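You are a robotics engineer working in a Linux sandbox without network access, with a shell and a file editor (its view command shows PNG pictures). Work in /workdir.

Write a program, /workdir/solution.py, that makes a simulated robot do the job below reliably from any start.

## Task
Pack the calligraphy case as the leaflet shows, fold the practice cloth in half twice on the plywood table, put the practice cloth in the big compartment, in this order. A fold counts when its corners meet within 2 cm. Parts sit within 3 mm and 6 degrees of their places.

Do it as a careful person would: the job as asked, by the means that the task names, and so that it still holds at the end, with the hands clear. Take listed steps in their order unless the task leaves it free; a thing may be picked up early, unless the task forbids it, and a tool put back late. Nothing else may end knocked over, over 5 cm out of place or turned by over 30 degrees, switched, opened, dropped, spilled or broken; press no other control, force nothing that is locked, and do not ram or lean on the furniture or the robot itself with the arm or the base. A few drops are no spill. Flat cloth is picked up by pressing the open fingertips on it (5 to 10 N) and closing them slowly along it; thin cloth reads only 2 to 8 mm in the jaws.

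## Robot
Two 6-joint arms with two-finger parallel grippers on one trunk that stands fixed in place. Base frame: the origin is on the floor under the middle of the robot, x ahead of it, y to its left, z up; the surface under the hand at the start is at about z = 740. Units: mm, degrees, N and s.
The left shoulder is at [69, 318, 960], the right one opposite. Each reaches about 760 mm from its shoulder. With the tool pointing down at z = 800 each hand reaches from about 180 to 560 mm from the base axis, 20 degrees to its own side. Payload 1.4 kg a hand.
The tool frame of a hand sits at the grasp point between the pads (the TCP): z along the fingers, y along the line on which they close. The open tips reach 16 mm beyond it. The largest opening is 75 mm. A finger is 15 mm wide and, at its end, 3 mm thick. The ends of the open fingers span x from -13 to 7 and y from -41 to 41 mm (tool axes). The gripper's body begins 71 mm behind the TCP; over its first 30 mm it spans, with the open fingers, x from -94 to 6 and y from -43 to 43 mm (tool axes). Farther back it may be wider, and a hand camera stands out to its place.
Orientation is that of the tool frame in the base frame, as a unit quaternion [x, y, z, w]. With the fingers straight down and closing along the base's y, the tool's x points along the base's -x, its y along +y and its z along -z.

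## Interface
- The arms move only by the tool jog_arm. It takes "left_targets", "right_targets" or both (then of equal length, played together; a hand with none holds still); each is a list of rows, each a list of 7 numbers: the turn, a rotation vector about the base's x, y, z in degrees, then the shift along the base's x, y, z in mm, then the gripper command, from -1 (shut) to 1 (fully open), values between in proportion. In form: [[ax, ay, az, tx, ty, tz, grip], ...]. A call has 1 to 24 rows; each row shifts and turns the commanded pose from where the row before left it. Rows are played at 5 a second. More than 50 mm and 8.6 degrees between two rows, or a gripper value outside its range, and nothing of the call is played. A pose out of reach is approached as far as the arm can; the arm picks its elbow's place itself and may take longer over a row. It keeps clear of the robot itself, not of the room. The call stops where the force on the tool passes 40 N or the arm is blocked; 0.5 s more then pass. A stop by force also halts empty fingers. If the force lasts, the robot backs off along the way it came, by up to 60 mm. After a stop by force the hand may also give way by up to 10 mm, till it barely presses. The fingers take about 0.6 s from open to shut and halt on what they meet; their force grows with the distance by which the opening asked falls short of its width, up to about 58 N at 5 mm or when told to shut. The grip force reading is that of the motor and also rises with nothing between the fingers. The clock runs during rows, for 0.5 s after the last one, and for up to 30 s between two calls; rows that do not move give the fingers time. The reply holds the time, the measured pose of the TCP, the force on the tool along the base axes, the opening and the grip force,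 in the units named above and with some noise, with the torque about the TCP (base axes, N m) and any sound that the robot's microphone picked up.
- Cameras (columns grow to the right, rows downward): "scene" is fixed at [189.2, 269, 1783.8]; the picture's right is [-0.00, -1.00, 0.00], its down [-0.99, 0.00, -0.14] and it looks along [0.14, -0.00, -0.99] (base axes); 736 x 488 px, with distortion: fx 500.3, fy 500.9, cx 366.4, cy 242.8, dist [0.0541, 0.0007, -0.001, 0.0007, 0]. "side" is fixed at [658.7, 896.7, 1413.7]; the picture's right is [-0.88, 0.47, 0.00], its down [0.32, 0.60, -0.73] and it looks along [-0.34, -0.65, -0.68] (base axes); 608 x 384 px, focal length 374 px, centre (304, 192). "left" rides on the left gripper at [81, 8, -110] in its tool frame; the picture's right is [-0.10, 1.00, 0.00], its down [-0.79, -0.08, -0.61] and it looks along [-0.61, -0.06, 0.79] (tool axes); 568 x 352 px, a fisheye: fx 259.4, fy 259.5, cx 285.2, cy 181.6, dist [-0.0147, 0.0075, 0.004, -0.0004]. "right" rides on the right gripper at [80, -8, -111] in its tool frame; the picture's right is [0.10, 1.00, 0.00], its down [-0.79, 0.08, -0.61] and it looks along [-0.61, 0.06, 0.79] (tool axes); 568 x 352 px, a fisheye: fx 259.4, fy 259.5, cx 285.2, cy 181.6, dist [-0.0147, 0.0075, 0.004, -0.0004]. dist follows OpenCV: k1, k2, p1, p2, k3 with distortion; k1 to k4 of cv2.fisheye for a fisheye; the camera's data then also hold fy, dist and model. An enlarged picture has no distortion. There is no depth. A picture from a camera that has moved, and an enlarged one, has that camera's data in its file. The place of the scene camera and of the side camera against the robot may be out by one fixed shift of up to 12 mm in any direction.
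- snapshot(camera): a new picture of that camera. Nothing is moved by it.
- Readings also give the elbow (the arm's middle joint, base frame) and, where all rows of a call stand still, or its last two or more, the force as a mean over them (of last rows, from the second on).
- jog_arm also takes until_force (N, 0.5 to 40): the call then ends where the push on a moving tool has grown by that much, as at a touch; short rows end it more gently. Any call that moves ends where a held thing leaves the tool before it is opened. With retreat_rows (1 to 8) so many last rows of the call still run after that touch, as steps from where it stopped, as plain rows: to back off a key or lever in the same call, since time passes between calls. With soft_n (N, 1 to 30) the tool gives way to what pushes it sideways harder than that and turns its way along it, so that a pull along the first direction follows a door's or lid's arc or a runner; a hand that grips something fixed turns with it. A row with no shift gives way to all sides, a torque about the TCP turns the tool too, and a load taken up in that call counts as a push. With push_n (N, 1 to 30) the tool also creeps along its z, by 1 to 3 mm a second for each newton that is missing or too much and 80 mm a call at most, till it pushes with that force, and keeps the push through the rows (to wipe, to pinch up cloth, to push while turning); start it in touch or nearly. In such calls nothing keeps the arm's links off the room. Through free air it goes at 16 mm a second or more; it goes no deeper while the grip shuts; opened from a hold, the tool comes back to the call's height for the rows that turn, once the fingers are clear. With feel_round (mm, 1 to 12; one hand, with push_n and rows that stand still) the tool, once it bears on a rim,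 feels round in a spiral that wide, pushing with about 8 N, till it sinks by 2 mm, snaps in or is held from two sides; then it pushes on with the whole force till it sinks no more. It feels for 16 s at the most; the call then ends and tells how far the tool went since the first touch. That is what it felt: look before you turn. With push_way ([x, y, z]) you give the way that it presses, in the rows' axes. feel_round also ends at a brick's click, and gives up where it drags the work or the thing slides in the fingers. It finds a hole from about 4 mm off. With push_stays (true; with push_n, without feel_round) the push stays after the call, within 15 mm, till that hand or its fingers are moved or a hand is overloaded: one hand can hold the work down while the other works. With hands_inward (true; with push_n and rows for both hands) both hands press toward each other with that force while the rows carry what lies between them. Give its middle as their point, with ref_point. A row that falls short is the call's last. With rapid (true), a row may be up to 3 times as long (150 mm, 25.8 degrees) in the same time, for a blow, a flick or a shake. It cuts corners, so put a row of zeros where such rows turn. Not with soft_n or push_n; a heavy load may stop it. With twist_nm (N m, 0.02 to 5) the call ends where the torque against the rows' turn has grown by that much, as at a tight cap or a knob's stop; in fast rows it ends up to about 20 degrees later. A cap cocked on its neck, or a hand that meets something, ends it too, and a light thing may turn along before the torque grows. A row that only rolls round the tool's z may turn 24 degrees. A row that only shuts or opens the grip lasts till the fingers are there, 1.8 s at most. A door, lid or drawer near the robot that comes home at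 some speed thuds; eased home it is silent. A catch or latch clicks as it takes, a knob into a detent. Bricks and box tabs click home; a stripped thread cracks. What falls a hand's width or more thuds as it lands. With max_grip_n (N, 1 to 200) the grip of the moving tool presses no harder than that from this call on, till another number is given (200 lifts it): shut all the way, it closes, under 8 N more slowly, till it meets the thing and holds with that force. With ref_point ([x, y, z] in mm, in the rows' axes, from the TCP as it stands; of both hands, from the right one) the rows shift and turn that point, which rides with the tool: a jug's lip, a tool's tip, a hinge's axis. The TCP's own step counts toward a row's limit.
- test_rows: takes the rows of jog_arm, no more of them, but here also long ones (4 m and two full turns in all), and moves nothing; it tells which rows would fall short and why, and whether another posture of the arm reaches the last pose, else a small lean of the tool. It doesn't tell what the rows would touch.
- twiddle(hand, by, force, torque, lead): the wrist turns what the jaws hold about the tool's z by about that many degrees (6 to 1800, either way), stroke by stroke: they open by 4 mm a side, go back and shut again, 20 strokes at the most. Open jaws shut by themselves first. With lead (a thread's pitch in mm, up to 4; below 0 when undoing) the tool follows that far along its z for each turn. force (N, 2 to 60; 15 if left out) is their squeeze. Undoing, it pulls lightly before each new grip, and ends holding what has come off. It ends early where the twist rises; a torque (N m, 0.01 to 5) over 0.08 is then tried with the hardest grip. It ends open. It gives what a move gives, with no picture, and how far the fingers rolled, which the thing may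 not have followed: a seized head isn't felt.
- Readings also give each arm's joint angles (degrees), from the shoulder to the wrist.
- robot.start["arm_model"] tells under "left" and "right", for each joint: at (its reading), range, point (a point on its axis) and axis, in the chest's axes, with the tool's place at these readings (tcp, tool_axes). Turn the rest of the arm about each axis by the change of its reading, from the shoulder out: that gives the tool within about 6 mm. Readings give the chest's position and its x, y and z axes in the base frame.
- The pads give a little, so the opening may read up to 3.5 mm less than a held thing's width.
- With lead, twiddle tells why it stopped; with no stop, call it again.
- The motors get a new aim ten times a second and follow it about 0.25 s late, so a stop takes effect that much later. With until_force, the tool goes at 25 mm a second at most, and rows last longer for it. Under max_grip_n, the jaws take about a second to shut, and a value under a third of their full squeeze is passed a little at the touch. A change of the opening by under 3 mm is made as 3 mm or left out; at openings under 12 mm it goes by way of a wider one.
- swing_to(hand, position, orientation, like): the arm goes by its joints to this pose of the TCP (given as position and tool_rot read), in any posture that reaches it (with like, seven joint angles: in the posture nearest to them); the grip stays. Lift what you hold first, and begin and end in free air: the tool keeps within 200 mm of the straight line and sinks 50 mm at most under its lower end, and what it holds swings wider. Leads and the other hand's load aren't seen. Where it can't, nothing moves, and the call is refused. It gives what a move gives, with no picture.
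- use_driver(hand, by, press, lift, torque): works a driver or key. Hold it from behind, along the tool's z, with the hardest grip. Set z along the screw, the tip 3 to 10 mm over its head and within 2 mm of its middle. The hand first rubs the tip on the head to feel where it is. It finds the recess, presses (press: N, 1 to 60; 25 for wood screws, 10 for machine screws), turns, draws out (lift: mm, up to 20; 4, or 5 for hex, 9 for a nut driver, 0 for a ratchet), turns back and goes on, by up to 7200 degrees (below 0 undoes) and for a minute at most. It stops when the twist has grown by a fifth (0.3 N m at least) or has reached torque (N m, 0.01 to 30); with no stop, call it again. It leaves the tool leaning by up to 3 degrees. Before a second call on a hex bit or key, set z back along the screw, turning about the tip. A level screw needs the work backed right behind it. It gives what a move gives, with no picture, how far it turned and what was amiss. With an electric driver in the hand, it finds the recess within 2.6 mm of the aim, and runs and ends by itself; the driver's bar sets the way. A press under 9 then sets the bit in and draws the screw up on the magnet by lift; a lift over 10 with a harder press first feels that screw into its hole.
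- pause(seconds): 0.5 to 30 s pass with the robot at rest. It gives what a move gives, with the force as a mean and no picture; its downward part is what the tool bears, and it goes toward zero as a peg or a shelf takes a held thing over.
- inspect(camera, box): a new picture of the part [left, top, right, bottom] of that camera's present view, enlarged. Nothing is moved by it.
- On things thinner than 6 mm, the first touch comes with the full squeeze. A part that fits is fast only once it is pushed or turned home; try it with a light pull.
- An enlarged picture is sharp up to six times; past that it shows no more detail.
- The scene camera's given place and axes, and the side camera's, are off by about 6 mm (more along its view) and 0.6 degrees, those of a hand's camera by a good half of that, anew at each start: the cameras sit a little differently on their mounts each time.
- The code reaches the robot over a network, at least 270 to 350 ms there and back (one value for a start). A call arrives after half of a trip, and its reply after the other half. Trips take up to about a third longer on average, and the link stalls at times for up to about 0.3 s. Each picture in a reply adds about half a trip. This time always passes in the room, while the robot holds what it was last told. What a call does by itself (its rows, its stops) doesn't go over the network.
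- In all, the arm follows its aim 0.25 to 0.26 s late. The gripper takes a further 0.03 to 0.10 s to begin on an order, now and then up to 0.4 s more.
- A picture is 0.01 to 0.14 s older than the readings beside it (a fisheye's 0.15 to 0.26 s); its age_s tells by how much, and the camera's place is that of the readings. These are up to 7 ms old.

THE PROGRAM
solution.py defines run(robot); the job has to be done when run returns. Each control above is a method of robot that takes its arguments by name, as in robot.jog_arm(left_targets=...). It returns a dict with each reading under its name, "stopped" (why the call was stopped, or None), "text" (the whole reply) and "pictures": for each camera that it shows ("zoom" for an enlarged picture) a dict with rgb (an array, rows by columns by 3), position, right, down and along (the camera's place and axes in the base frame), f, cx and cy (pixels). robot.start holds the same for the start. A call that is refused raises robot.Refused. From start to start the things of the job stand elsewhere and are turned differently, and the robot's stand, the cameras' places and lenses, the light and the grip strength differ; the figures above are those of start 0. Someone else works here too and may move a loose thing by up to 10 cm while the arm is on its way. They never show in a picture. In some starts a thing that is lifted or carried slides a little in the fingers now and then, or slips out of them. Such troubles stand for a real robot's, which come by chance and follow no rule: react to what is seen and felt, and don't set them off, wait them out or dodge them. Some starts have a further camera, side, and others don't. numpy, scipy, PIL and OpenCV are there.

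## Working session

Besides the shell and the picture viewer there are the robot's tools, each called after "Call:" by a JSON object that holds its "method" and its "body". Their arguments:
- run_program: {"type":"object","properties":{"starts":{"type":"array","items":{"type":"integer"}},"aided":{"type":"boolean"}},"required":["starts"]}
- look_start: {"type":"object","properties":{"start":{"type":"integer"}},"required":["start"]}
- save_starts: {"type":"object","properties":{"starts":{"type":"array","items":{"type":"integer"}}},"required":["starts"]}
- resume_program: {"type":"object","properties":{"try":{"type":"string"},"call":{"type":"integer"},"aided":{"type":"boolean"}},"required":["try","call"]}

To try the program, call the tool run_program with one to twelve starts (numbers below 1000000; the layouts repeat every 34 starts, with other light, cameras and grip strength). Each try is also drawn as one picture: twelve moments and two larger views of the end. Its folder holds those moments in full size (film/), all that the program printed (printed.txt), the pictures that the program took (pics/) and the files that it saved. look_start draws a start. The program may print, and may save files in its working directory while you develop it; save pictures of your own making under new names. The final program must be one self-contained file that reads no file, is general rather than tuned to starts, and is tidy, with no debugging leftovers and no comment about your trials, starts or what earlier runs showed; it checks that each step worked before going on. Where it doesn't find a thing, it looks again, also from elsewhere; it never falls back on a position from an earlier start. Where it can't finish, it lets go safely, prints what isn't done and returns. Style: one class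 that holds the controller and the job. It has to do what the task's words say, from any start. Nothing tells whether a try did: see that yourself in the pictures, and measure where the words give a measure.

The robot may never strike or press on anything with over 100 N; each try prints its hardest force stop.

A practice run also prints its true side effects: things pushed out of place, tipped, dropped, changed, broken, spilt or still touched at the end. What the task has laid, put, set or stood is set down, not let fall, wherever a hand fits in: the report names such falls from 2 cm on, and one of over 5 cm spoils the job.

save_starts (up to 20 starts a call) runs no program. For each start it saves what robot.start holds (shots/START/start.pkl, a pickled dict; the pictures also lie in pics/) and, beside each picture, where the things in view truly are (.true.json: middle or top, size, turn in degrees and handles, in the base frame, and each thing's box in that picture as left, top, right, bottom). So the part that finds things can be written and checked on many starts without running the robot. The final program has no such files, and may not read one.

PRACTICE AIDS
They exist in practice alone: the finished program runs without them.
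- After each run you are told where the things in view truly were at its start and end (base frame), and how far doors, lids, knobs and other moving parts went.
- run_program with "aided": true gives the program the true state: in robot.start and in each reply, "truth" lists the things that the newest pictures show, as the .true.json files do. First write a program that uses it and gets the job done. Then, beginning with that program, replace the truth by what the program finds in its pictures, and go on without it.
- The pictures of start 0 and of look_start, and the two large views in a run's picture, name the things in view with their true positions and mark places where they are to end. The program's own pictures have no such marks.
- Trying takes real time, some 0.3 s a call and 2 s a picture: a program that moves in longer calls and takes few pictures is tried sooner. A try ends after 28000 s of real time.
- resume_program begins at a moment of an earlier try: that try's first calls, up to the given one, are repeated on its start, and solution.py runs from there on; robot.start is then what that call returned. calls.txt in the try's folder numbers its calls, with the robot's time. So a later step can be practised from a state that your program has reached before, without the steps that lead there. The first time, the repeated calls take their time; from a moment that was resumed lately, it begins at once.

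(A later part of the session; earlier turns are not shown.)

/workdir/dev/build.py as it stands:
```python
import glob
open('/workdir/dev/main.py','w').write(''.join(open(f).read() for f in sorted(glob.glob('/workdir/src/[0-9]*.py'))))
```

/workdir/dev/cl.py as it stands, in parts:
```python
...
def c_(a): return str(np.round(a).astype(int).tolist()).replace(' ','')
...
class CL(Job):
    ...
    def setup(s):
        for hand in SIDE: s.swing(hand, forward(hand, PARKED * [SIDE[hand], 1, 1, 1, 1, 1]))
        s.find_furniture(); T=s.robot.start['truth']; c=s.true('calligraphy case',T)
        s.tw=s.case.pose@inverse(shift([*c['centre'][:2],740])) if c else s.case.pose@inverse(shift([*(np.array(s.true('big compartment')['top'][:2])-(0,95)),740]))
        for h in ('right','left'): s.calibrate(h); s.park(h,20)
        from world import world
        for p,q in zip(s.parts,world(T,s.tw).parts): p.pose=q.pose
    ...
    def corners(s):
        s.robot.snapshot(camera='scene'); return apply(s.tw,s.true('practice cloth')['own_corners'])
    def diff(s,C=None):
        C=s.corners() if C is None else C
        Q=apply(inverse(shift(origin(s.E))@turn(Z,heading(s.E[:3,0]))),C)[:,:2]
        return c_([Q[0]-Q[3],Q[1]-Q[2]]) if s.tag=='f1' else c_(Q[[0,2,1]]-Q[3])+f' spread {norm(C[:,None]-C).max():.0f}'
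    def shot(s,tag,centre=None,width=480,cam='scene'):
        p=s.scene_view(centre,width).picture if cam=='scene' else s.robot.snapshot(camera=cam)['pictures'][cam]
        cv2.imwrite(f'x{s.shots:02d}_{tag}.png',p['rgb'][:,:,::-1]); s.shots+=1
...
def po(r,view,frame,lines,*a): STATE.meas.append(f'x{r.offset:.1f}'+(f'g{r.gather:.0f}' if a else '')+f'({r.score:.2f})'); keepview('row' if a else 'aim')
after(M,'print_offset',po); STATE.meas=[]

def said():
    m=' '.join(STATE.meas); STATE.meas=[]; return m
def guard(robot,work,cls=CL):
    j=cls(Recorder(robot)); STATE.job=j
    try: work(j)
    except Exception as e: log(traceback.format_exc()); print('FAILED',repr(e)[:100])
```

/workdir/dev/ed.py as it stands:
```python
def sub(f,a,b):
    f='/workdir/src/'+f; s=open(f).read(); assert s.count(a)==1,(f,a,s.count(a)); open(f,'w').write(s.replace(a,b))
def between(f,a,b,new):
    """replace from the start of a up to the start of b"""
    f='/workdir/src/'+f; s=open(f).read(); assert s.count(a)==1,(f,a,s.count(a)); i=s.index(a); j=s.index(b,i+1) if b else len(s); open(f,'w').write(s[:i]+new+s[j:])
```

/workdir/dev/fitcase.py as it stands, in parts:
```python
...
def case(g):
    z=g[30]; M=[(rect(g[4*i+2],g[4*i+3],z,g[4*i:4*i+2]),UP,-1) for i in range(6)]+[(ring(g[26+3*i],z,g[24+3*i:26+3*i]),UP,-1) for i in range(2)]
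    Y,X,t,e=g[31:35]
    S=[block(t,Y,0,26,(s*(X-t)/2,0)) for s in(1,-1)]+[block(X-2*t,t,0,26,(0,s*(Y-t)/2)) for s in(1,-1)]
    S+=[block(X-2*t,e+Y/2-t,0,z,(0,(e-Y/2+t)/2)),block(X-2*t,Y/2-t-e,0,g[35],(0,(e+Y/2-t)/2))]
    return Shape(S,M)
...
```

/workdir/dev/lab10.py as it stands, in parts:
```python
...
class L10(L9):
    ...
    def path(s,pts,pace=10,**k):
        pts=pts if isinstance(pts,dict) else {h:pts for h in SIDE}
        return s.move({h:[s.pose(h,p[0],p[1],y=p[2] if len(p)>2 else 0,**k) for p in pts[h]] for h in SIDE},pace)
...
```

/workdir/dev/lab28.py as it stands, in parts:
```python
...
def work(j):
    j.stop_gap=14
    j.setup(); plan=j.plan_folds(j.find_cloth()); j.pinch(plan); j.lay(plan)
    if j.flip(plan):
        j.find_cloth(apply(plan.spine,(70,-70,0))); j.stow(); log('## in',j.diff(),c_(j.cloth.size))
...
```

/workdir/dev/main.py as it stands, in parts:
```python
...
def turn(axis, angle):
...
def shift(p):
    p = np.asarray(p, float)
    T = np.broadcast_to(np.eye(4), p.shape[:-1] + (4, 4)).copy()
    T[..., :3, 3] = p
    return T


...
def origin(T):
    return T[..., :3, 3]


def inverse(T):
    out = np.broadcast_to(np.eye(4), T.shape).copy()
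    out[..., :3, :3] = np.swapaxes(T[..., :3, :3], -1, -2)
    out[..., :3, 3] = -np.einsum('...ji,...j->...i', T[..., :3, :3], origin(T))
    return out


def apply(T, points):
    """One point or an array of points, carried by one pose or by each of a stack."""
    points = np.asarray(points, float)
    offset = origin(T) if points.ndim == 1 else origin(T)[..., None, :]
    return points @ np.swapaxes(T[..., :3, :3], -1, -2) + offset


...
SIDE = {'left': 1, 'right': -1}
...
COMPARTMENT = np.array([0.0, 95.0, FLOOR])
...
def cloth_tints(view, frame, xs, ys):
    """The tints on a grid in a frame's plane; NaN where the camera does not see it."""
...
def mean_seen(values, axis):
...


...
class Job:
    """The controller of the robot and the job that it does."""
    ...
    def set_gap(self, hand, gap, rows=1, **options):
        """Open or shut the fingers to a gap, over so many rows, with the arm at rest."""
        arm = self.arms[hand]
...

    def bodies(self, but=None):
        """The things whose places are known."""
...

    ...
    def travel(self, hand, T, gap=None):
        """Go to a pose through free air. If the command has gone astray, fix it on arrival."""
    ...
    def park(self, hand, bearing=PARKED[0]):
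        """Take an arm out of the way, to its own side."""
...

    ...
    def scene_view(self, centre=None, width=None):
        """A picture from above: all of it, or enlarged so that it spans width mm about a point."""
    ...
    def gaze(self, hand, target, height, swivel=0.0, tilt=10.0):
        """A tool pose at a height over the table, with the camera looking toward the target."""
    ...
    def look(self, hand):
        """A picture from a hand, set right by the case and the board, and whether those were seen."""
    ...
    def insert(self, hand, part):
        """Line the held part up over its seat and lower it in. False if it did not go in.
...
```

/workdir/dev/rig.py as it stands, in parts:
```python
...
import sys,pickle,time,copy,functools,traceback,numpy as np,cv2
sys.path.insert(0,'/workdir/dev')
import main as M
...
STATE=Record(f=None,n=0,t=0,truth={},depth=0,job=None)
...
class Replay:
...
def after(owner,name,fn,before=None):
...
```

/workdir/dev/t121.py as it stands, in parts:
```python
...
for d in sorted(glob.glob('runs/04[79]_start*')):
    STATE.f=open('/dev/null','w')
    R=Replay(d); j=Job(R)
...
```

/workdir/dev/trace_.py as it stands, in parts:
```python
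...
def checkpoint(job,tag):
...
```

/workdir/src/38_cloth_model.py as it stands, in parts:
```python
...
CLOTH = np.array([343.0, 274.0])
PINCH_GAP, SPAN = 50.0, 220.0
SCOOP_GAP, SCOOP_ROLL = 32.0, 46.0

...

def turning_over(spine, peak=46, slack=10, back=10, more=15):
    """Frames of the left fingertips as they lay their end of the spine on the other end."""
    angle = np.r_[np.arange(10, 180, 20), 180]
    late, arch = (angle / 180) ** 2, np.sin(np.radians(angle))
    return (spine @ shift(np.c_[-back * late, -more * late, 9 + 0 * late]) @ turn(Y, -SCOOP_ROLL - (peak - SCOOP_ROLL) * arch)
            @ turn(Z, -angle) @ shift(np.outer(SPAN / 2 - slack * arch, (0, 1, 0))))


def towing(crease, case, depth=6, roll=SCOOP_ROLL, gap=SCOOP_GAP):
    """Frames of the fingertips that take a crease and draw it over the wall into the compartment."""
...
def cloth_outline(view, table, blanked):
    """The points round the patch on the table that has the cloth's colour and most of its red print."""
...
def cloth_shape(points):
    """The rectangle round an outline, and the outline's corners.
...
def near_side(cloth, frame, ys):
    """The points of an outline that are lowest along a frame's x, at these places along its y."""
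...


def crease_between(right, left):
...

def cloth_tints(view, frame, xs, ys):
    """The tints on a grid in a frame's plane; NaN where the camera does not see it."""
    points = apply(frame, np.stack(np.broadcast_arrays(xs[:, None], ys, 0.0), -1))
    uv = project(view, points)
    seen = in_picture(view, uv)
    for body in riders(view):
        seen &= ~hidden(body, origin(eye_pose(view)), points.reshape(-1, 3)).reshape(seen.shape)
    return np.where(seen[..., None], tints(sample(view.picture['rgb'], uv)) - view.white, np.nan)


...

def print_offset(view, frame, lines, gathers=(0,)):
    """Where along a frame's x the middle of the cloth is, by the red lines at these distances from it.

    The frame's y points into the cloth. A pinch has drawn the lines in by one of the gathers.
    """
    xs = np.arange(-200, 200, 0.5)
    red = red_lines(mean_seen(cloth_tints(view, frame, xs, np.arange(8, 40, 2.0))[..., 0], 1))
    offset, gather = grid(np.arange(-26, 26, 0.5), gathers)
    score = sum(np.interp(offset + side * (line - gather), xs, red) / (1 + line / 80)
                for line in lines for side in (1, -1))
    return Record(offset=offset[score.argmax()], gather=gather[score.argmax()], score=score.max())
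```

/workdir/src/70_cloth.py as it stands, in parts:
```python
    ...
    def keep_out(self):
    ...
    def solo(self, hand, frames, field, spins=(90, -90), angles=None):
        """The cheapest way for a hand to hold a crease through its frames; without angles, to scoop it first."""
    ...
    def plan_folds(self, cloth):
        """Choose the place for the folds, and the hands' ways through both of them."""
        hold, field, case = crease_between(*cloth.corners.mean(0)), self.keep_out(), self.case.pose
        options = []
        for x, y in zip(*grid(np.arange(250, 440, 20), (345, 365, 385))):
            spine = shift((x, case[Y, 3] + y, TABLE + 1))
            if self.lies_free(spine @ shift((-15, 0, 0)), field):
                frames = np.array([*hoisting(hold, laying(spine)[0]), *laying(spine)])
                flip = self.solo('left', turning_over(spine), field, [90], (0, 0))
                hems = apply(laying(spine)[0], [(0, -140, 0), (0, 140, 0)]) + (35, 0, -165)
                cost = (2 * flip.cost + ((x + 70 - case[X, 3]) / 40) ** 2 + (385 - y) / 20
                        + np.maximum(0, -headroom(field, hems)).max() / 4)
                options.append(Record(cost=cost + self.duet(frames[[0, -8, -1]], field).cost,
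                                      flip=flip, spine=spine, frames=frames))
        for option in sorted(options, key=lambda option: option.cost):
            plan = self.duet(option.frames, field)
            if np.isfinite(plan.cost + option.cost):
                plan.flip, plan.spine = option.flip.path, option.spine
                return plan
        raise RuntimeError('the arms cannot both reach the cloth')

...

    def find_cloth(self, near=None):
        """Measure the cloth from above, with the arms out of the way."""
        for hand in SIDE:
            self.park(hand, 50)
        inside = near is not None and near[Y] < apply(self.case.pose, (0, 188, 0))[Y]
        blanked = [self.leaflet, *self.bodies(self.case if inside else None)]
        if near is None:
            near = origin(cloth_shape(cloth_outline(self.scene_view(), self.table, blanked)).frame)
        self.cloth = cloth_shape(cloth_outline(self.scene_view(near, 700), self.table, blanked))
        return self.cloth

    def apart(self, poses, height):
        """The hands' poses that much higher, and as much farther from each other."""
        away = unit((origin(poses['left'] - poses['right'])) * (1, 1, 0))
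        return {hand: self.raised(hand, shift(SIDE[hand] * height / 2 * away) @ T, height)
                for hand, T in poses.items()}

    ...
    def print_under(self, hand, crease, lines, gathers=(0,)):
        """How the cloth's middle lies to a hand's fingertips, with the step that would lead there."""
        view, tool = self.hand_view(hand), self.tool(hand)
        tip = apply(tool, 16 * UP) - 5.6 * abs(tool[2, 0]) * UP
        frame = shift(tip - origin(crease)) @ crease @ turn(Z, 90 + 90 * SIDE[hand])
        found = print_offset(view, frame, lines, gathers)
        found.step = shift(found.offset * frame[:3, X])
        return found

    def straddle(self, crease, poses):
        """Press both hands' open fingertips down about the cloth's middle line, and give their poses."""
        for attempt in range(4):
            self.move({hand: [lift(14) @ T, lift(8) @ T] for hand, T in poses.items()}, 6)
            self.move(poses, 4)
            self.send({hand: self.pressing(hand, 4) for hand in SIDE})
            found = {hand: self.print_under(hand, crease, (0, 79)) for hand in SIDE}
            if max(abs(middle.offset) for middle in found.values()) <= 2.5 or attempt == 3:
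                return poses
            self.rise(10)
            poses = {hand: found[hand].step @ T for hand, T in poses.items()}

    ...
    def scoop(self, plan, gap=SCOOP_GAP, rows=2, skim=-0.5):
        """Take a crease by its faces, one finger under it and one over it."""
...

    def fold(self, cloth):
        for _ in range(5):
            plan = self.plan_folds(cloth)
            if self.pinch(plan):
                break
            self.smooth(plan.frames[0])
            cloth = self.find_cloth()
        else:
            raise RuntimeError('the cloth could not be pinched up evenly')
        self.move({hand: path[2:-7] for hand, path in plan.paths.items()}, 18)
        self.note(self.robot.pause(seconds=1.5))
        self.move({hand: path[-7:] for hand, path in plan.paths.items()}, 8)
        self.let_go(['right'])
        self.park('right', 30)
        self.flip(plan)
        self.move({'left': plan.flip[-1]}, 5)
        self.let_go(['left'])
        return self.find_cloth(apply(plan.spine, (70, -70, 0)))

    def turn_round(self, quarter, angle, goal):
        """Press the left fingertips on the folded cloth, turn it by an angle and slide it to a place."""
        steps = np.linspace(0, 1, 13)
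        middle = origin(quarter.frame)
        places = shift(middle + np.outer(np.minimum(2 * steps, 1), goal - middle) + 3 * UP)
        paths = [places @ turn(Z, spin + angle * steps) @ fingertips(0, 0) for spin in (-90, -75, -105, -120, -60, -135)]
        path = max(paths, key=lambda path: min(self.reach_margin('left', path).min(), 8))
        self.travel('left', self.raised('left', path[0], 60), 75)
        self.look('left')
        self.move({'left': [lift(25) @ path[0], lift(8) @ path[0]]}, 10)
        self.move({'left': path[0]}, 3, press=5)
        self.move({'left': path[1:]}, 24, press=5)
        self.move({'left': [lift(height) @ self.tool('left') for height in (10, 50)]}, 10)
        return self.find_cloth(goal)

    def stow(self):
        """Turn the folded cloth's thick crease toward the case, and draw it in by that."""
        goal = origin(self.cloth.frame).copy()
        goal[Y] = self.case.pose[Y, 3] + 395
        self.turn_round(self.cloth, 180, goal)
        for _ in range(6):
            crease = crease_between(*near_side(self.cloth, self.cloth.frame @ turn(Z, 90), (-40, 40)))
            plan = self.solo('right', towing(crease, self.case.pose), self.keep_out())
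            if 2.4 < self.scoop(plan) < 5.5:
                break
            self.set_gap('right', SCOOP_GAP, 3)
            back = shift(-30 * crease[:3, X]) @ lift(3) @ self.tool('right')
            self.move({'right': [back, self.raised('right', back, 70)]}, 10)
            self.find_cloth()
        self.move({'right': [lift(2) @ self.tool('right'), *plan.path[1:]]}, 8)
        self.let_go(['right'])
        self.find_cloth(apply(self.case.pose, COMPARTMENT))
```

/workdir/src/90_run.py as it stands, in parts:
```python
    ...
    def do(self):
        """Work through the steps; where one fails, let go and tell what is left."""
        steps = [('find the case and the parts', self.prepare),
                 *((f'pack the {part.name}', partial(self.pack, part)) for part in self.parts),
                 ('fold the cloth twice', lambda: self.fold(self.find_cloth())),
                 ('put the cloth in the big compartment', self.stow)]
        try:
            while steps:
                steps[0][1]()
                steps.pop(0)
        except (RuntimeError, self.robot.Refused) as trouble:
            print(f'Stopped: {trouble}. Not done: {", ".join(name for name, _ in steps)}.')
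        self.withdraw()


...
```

View /workdir/view/a.png

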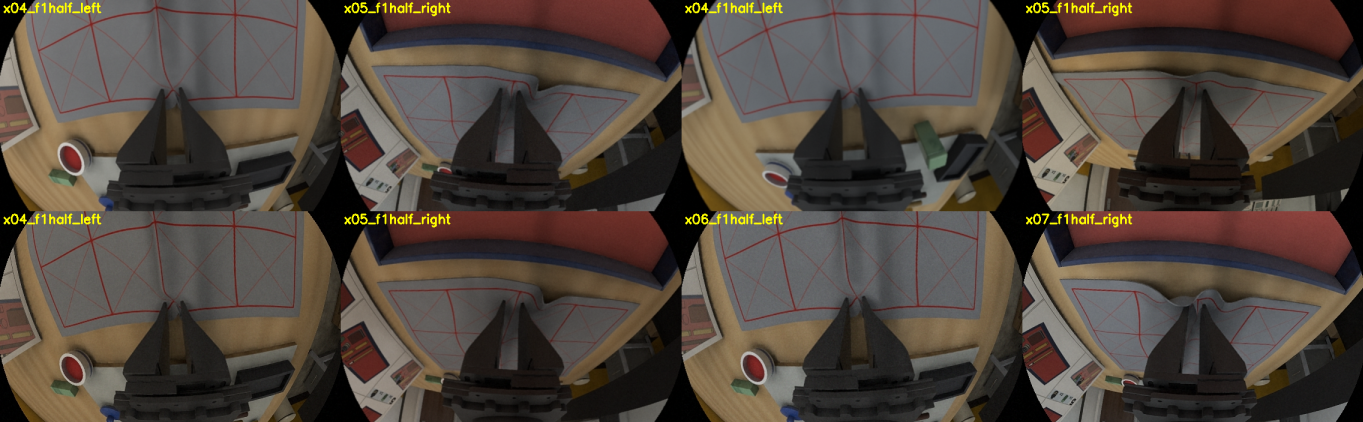

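```bash
cd /workdir; cat > dev/t122.py <<'E'
import sys; sys.path.insert(0,'/workdir/dev')
import os
which=sys.argv[1]
if which=='049':
    import main049; sys.modules['main']=main049
import rig
from rig import *
import glob
if which=='049': import lab26 as L; cls=L.L26
else: import lab28 as L; cls=L.L28
import cl
cv2.imwrite=lambda *a,**k:None
cl.checkpoint=L.checkpoint=lambda *a:None
OUT=[]
def edge(r,view,frame,lines,*a):
    if a: OUT.append(f'[{r.offset:.1f} g{r.gather:.0f}]'); return
    ys=np.arange(-60,30,0.5); e=[]
    for xs in (np.arange(-14,14,2.),):
        b=mean_seen(cloth_tints(view,frame,xs,ys)[...,1],0); on=np.where(np.isnan(b),0,np.where(np.abs(b-0.07)<0.15,1,-1))
        k=np.argmin(np.cumsum(on)); e.append(ys[k])
    T=view.carrier.pose; z=inverse(frame)[:3,:3]@T[:3,2]
    OUT.append(f'e{-e[0]:.0f}/t{np.degrees(np.arctan2(z[1],-z[2])):.0f}r{np.degrees(np.arcsin(T[2,1])):.1f}')
after(M,'print_offset',edge)
class Enough(BaseException): pass
def lay(*a): raise Enough
cls.lay=lay
for d in sorted(glob.glob(f'runs/{which}_start*')):
    STATE.f=open('/dev/null','w'); OUT.clear(); os.chdir('/workdir/'+d)
    j=STATE.job=cls(Replay('/workdir/'+d))
    try: L.work(j)
    except (Done,Enough,RuntimeError): pass
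    os.chdir('/workdir'); print(d[14:],' '.join(OUT)[:230],flush=True)
E
(python dev/t122.py 049 > /tmp/a 2>&1 & python dev/t122.py 051 > /tmp/b 2>&1; wait); cat /tmp/a /tmp/b
```

```text
149 [-4.5 g0] [-1.0 g0] [2.5 g0] [1.5 g0] [-1.0 g23] [3.5 g23] [-4.0 g0] [-2.0 g0] [0.5 g0] [4.5 g0] [1.5 g0] [-2.5 g0] [-0.5 g23] [2.0 g22] [-8.5 g0] [-1.5 g0] [0.5 g0] [-0.5 g0] [-1.0 g21] [3.5 g21] [13.5 g0] [-2.5 g0] [-3.0 g0] [0.
3 [-0.5 g0] [-1.0 g0] [-1.0 g23] [-3.0 g29] [-2.5 g0] [-10.0 g0] [-1.5 g0] [4.5 g0] [0.0 g0] [-1.0 g0] [-0.5 g22] [1.5 g21] [-1.0 g0] [-2.5 g0] [-2.0 g22] [1.0 g22] [-2.0 g0] [-4.5 g0] [-0.5 g0] [1.0 g0] [-1.0 g21] [3.0 g21]
31 [-1.5 g0] [1.5 g0] [2.5 g10] [3.5 g21] [-3.0 g0] [0.5 g0] [-1.5 g0] [0.0 g0] [-0.5 g24] [-7.5 g33] [14.5 g0] [-22.0 g0] [-1.0 g0] [3.0 g0] [1.0 g0] [-2.5 g0] [0.0 g22] [-2.5 g28] [-3.5 g0] [-17.0 g0] [-2.5 g0] [-24.0 g0] [6.0 g0] 
51 [-9.5 g0] [2.0 g0] [0.0 g0] [-0.5 g0] [-0.5 g23] [-8.0 g33] [-14.5 g0] [5.5 g0] [2.0 g0] [-1.5 g0] [-1.0 g22] [-5.0 g32] [-2.0 g0] [18.5 g0] [0.5 g0] [-1.0 g0] [12.5 g49] [-5.0 g29] [-19.5 g0] [7.0 g0] [0.5 g0] [1.0 g0] [0.0 g22] 
65 [-4.0 g0] [1.0 g0] [6.0 g0] [0.0 g0] [-1.5 g0] [-3.0 g0] [1.0 g0] [1.5 g0] [-20.0 g28] [2.5 g20] [-5.0 g0] [-0.5 g0] [-1.5 g0] [0.5 g0] [1.0 g26] [3.0 g23] [11.0 g0] [-18.5 g0] [0.0 g0] [-4.0 g0] [-0.5 g0] [1.5 g0] [-3.5 g25] [4.5
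75 [-5.0 g0] [7.0 g0] [-1.5 g0] [-1.5 g0] [-1.5 g23] [2.5 g21] [-16.5 g0] [24.5 g0]
76 [20.0 g0] [17.0 g0] [-15.0 g0] [-0.5 g0] [0.0 g0] [0.5 g0] [12.5 g11] [-5.0 g20] [-12.0 g0] [-7.5 g0] [-11.5 g0] [0.5 g0]
77 [-7.0 g0] [3.0 g0] [-0.5 g0] [2.0 g0] [-1.0 g23] [3.0 g24] [-19.5 g0] [6.5 g0] [0.5 g0] [2.0 g0] [-1.5 g22] [-6.0 g31] [-3.0 g0] [23.0 g0] [-14.5 g0] [-0.5 g0] [-25.5 g0] [-0.5 g0] [-8.5 g0] [-0.5 g0] [23.5 g46] [2.5 g22] [-20.5 g
95 [-0.5 g0] [1.0 g0] [-1.5 g22] [3.0 g22] [-4.0 g0] [2.0 g0] [1.5 g0] [-2.0 g0] [-2.0 g22] [3.0 g22] [-3.0 g0] [-0.5 g0] [0.5 g0] [0.0 g0] [-2.0 g22] [3.0 g21] [-2.5 g0] [-1.0 g0] [-1.5 g22] [2.5 g22]
96 [-4.0 g0] [2.5 g0] [-1.0 g0] [-2.0 g0] [-2.0 g23] [2.0 g22] [-12.0 g0] [8.0 g0] [-1.0 g0] [-1.5 g0] [-1.5 g22] [3.5 g22] [-2.5 g0] [1.5 g0] [-1.0 g22] [2.5 g22] [-16.0 g0] [16.0 g0] [1.0 g0] [1.5 g0] [-2.0 g22] [1.0 g22]
105 [-6.5 g0] [0.5 g0] [0.0 g0] [1.5 g0] [-1.5 g23] [3.0 g25]
130 [-6.0 g0] [3.5 g0] [0.0 g0] [0.5 g0] [-1.5 g22] [4.0 g22]
17 [-4.0 g0] [1.0 g0] [0.5 g0] [-1.0 g0] [-2.5 g22] [3.0 g25]
266 [-5.0 g0] [2.0 g0] [0.5 g0] [1.0 g0] [-1.0 g22] [4.5 g25]
31 [8.5 g0] [2.0 g0] [-9.0 g0] [-1.5 g0] [6.5 g0] [-2.5 g0] [-8.0 g0] [0.0 g0] [1.5 g28] [-2.5 g28]
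41 [-10.0 g0] [7.5 g0] [-0.5 g0] [0.0 g0] [-2.0 g23] [2.5 g25]
42 [-1.5 g0] [1.5 g0] [-2.0 g21] [1.0 g23]
43 [-3.5 g0] [1.5 g0] [0.5 g0] [0.0 g0] [-2.0 g22] [2.0 g24]
51 [-7.0 g0] [2.5 g0] [-3.0 g0] [-0.5 g0] [0.5 g0] [-1.0 g0] [-2.5 g21] [3.0 g23]
77 [-7.5 g0] [2.5 g0] [-1.0 g0] [0.5 g0] [-1.5 g22] [2.0 g24]
81 [-6.5 g0] [-1.0 g0] [-0.5 g0] [1.5 g0] [-1.5 g21] [1.5 g22]
85 [-5.0 g0] [1.0 g0] [-1.5 g0] [-1.0 g0] [-2.5 g23] [-5.0 g35]
```

```bash
cd /workdir; sed -i 's/    if a: OUT/    if len(a[0])>1: OUT/; s/^    T=view.carrier.pose/    if abs(r.offset)>2.5: return\n    T=view.carrier.pose/' dev/t122.py; (python dev/t122.py 049 > /tmp/a 2>&1 & python dev/t122.py 051 > /tmp/b 2>&1; wait); cat /tmp/a /tmp/b
```

```text
149 e32/t20r-0.1 e20/t4r-0.2 e30/t20r0.6 [-1.0 g23] [3.5 g23] e33/t15r0.2 e18/t9r-0.0 e18/t9r-0.3 e30/t15r0.5 [-0.5 g23] [2.0 g22] e22/t15r0.1 e24/t10r-0.1 e21/t15r0.1 [-1.0 g21] [3.5 g21] e29/t14r0.6 e31/t15r0.6 e20/t9r-0.3 e26/t14r0
3 e20/t10r-0.6 e32/t15r-0.4 [-1.0 g23] [-3.0 g29] e26/t10r-0.2 e26/t10r-0.1 e25/t10r-0.1 e25/t15r-0.1 [-0.5 g22] [1.5 g21] e19/t10r-0.3 e30/t15r-0.3 [-2.0 g22] [1.0 g22] e24/t10r0.1 e25/t10r0.2 e26/t14r-0.0 [-1.0 g21] [3.0 g21]
31 e16/t-1r-1.3 e33/t25r-0.1 [2.5 g10] [3.5 g21] e30/t20r0.1 e22/t4r-0.0 e31/t20r-0.1 [-0.5 g24] [-7.5 g33] e24/t10r0.2 e23/t10r0.0 e27/t16r-0.3 [0.0 g22] [-2.5 g28] e20/t9r0.2 e19/t9r0.0 e60/t15r0.4 [25.5 g12] [-5.0 g26] e22/t9r-0.2
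51 e32/t15r0.0 e20/t10r-0.0 e33/t15r0.0 [-0.5 g23] [-8.0 g33] e19/t10r-0.3 e29/t15r-0.1 [-1.0 g22] [-5.0 g32] e21/t10r-0.1 e20/t10r-0.0 e30/t14r0.5 [12.5 g49] [-5.0 g29] e18/t10r-0.3 e30/t15r0.1 [0.0 g22] [-4.5 g28]
65 e30/t24r0.3 e34/t25r0.1 e22/t1r-1.4 e16/t0r-1.1 e35/t25r0.4 [-20.0 g28] [2.5 g20] e26/t15r0.0 e20/t10r0.2 e26/t15r0.3 [1.0 g26] [3.0 g23] e20/t10r0.1 e18/t10r0.4 e31/t15r0.4 [-3.5 g25] [4.5 g22] e30/t25r-0.0 e16/t-0r-0.3 e30/t25r0
75 e22/t5r0.1 e34/t20r-0.4 [-1.5 g23] [2.5 g21]
76 e60/t29r0.1 e60/t-5r0.2 e60/t30r0.1 [12.5 g11] [-5.0 g20] e60/t25r-0.3
77 e20/t10r-0.3 e33/t15r0.0 [-1.0 g23] [3.0 g24] e19/t10r-0.1 e33/t15r0.2 [-1.5 g22] [-6.0 g31] e38/t15r0.1 e39/t15r-0.3 e38/t15r-0.2 [23.5 g46] [2.5 g22] e18/t10r0.0 e34/t15r-0.3 [-1.0 g20] [3.0 g21]
95 e18/t9r-0.2 e36/t15r0.0 [-1.5 g22] [3.0 g22] e32/t25r0.1 e17/t-0r0.2 e32/t25r-0.3 [-2.0 g22] [3.0 g22] e26/t20r-0.2 e16/t4r-0.0 e27/t20r0.1 [-2.0 g22] [3.0 g21] e18/t4r0.2 e31/t20r-0.1 [-1.5 g22] [2.5 g22]
96 e30/t29r-0.1 e20/t-5r0.6 e29/t29r-0.1 [-2.0 g23] [2.0 g22] e23/t-10r0.3 e22/t35r0.2 [-1.5 g22] [3.5 g22] e18/t-15r0.3 e30/t35r0.0 [-1.0 g22] [2.5 g22] e22/t10r-0.2 e24/t15r0.2 [-2.0 g22] [1.0 g22]
105 e34/t15r-0.3 e20/t10r-0.1 e36/t15r-0.2 [-1.5 g23] [3.0 g25]
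130 e22/t-10r0.4 e24/t34r-0.2 [-1.5 g22] [4.0 g22]
17 e33/t15r0.1 e20/t10r-0.0 e34/t15r-0.1 [-2.5 g22] [3.0 g25]
266 e20/t34r-0.1 e22/t-10r0.5 e19/t35r-0.1 [-1.0 g22] [4.5 g25]
31 e32/t25r-0.1 e40/t25r0.4 e39/t25r0.2 e39/t25r0.2 [1.5 g28] [-2.5 g28]
41 e18/t5r0.5 e34/t20r-0.1 [-2.0 g23] [2.5 g25]
42 e18/t9r0.1 e33/t15r0.3 [-2.0 g21] [1.0 g23]
43 e34/t15r-0.1 e20/t9r-0.0 e34/t15r-0.1 [-2.0 g22] [2.0 g24]
51 e32/t15r0.2 e33/t15r-0.0 e20/t10r0.1 e32/t15r0.2 [-2.5 g21] [3.0 g23]
77 e32/t15r-0.4 e20/t10r0.1 e32/t15r-0.1 [-1.5 g22] [2.0 g24]
81 e31/t15r0.4 e22/t10r0.1 e28/t14r1.0 [-1.5 g21] [1.5 g22]
85 e34/t15r-0.0 e18/t10r-0.3 e34/t15r-0.3 [-2.5 g23] [-5.0 g35]
```

```bash
cd /workdir; python - <<'E'
import sys; sys.path.insert(0,'dev')
from ed import *
f='38_cloth_model.py'
sub(f,"""PINCH_GAP, SPAN = 50.0, 220.0
""","""# Each hand pinches the cloth this far from its edge, which leaves the span between the two.
MARGIN, PINCH_GAP = 21.0, 50.0
SPAN = CLOTH[1] - 2 * MARGIN
""")
sub(f,"def turning_over(spine, peak=46, slack=10, back=10, more=15):","def turning_over(spine, peak=46, slack=16, back=10, more=2):")
sub(f,"def print_offset(view","""def edge_distance(view, frame):
    \"\"\"How far from a frame's origin, against its y, the cloth ends on the plywood; None if unseen.\"\"\"
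    ys = np.arange(12, -48, -0.5)
    wood = mean_seen(cloth_tints(view, frame, np.arange(-14, 15, 2.0), ys)[..., 1], 0) < -0.08
    return -ys[wood.argmax()] if wood.any() else None


def print_offset(view""")
f='70_cloth.py'
sub(f,"""        hold, field, case = crease_between(*cloth.corners.mean(0)), self.keep_out(), self.case.pose
        options = []
""","""        hold, field, case, options = middle_line(cloth), self.keep_out(), self.case.pose, []
""")
sub('38_cloth_model.py',"def cloth_tints(","""def middle_line(cloth):
    \"\"\"The frame of the line that halves the open cloth.\"\"\"
    frame = crease_between(*cloth.corners.mean(0))
    return crease_between(*(near_side(cloth, frame @ turn(Z, angle), [0])[0] for angle in (90, -90)))


def cloth_tints(""")
between(f,"    def find_cloth(self","    def apart(",'''    def find_cloth(self, stowed=False):
        """Measure the cloth from above, with the arms out of the way; failing that, from the left hand."""
        blanked = [self.leaflet, *self.bodies(self.case if stowed else None)]
        for hand in SIDE:
            self.park(hand, 50)
        points = cloth_outline(self.scene_view(), self.table, blanked)
        if points is not None:
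            close = cloth_outline(self.scene_view(origin(cloth_shape(points).frame), 700), self.table, blanked)
            points = points if close is None else close
        for y in (95, 360) if stowed else (360, 200):
            if points is None:
                self.travel('left', self.gaze('left', apply(self.case.pose, (-60, y, 0)), 230, tilt=-5), 75)
                points = cloth_outline(self.look('left'), self.table, blanked)
        if points is None:
            raise RuntimeError('the cloth was not found')
        self.cloth = cloth_shape(points)

''')
sub(f,"""        found.step = shift(found.offset * frame[:3, X])
        return found
""","""        edge = edge_distance(view, frame)
        found.miss = np.array([found.offset, 0 if edge is None else MARGIN - edge])
        found.step = shift(frame[:3, :2] @ found.miss)
        return found
""")
sub(f,"max(abs(middle.offset) for middle in found.values()) <= 2.5","max(np.abs(middle.miss).max() for middle in found.values()) <= 2.5")
sub(f,"self.plan_folds(cloth)\n            if","self.plan_folds(self.cloth)\n            if")
sub(f,"            cloth = self.find_cloth()\n","            self.find_cloth()\n")
sub(f,"    def fold(self, cloth):\n","    def fold(self):\n        self.find_cloth()\n")
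sub(f,"        return self.find_cloth(apply(plan.spine, (70, -70, 0)))\n","        self.find_cloth()\n")
sub(f,"        return self.find_cloth(goal)\n","        self.find_cloth()\n")
sub(f,"        self.find_cloth(apply(self.case.pose, COMPARTMENT))","        self.find_cloth(stowed=True)")
sub(f,"""        for _ in range(6):
            crease = crease_between(*near_side(self.cloth, self.cloth.frame @ turn(Z, 90), (-40, 40)))
            plan = self.solo('right', towing(crease, self.case.pose), self.keep_out())
            if 2.4 < self.scoop(plan) < 5.5:
                break
            self.set_gap('right', SCOOP_GAP, 3)
""","""        for attempt in range(6):
            depth, gap = ((6, 32), (18, 40), (12, 32))[attempt % 3]
            crease = crease_between(*near_side(self.cloth, self.cloth.frame @ turn(Z, 90), (-40, 40)))
            plan = self.solo('right', towing(crease, self.case.pose, depth, gap=gap), self.keep_out())
            if 2.4 < self.scoop(plan, gap) < (5.5 if attempt < 4 else 12):
                break
            self.set_gap('right', gap, 3)
""")
sub('90_run.py',"lambda: self.fold(self.find_cloth()))","self.fold)")
E
python dev/build.py
cat > dev/lab29.py <<'E'
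from cl import *
after(M,'edge_distance',lambda r,*a:STATE.meas.append(f'e{r}'))
class L29(CL):
    def rel(s,S): return apply(inverse(S),s.corners())
    def pinch(s,plan):
        ok=Job.pinch(s,plan); m=[x.split('(')[0] for x in said().split()]
        log('## P',len(m)//4-1,*m[-8:-4],'|',*m[-4::2],ok); s.E=plan.spine; return ok
    def flip(s,plan):
        S=plan.spine; A=s.A=s.rel(S); log('## f1',c_(A[0,:2]-A[3,:2]),c_(A[1,:2]-A[2,:2]))
        s.plan_=plan; checkpoint(s,'flip'); s.shot('f1',origin(S)+(80,0,0),420); Job.flip(s,plan)
    def stow(s):
        s.tag='f2'; C=s.rel(s.E); log('## f2',s.diff(),'c2',c_(s.A[2,:2]),'moved',c_(C[2,:2]-s.A[2,:2]),'c3',c_(C[3,:2]),c_(s.cloth.size)); checkpoint(s,'stow')
        s.shot('f2',origin(s.cloth.frame),320)
        Job.stow(s); s.E=s.E@turn(Z,180); log('## in',s.diff(),c_(s.cloth.size)); s.shot('in',origin(s.cloth.frame),320)
def work(j): j.setup(); j.fold(); j.stow()
after(Job,'scoop',lambda r,s,plan,*a:log('## sc',r))
def run(robot): guard(robot,work,L29)
E
sed -i 's/lab28/lab29/' solution.py; python -c "import solution"
```

```text
(no output)
```

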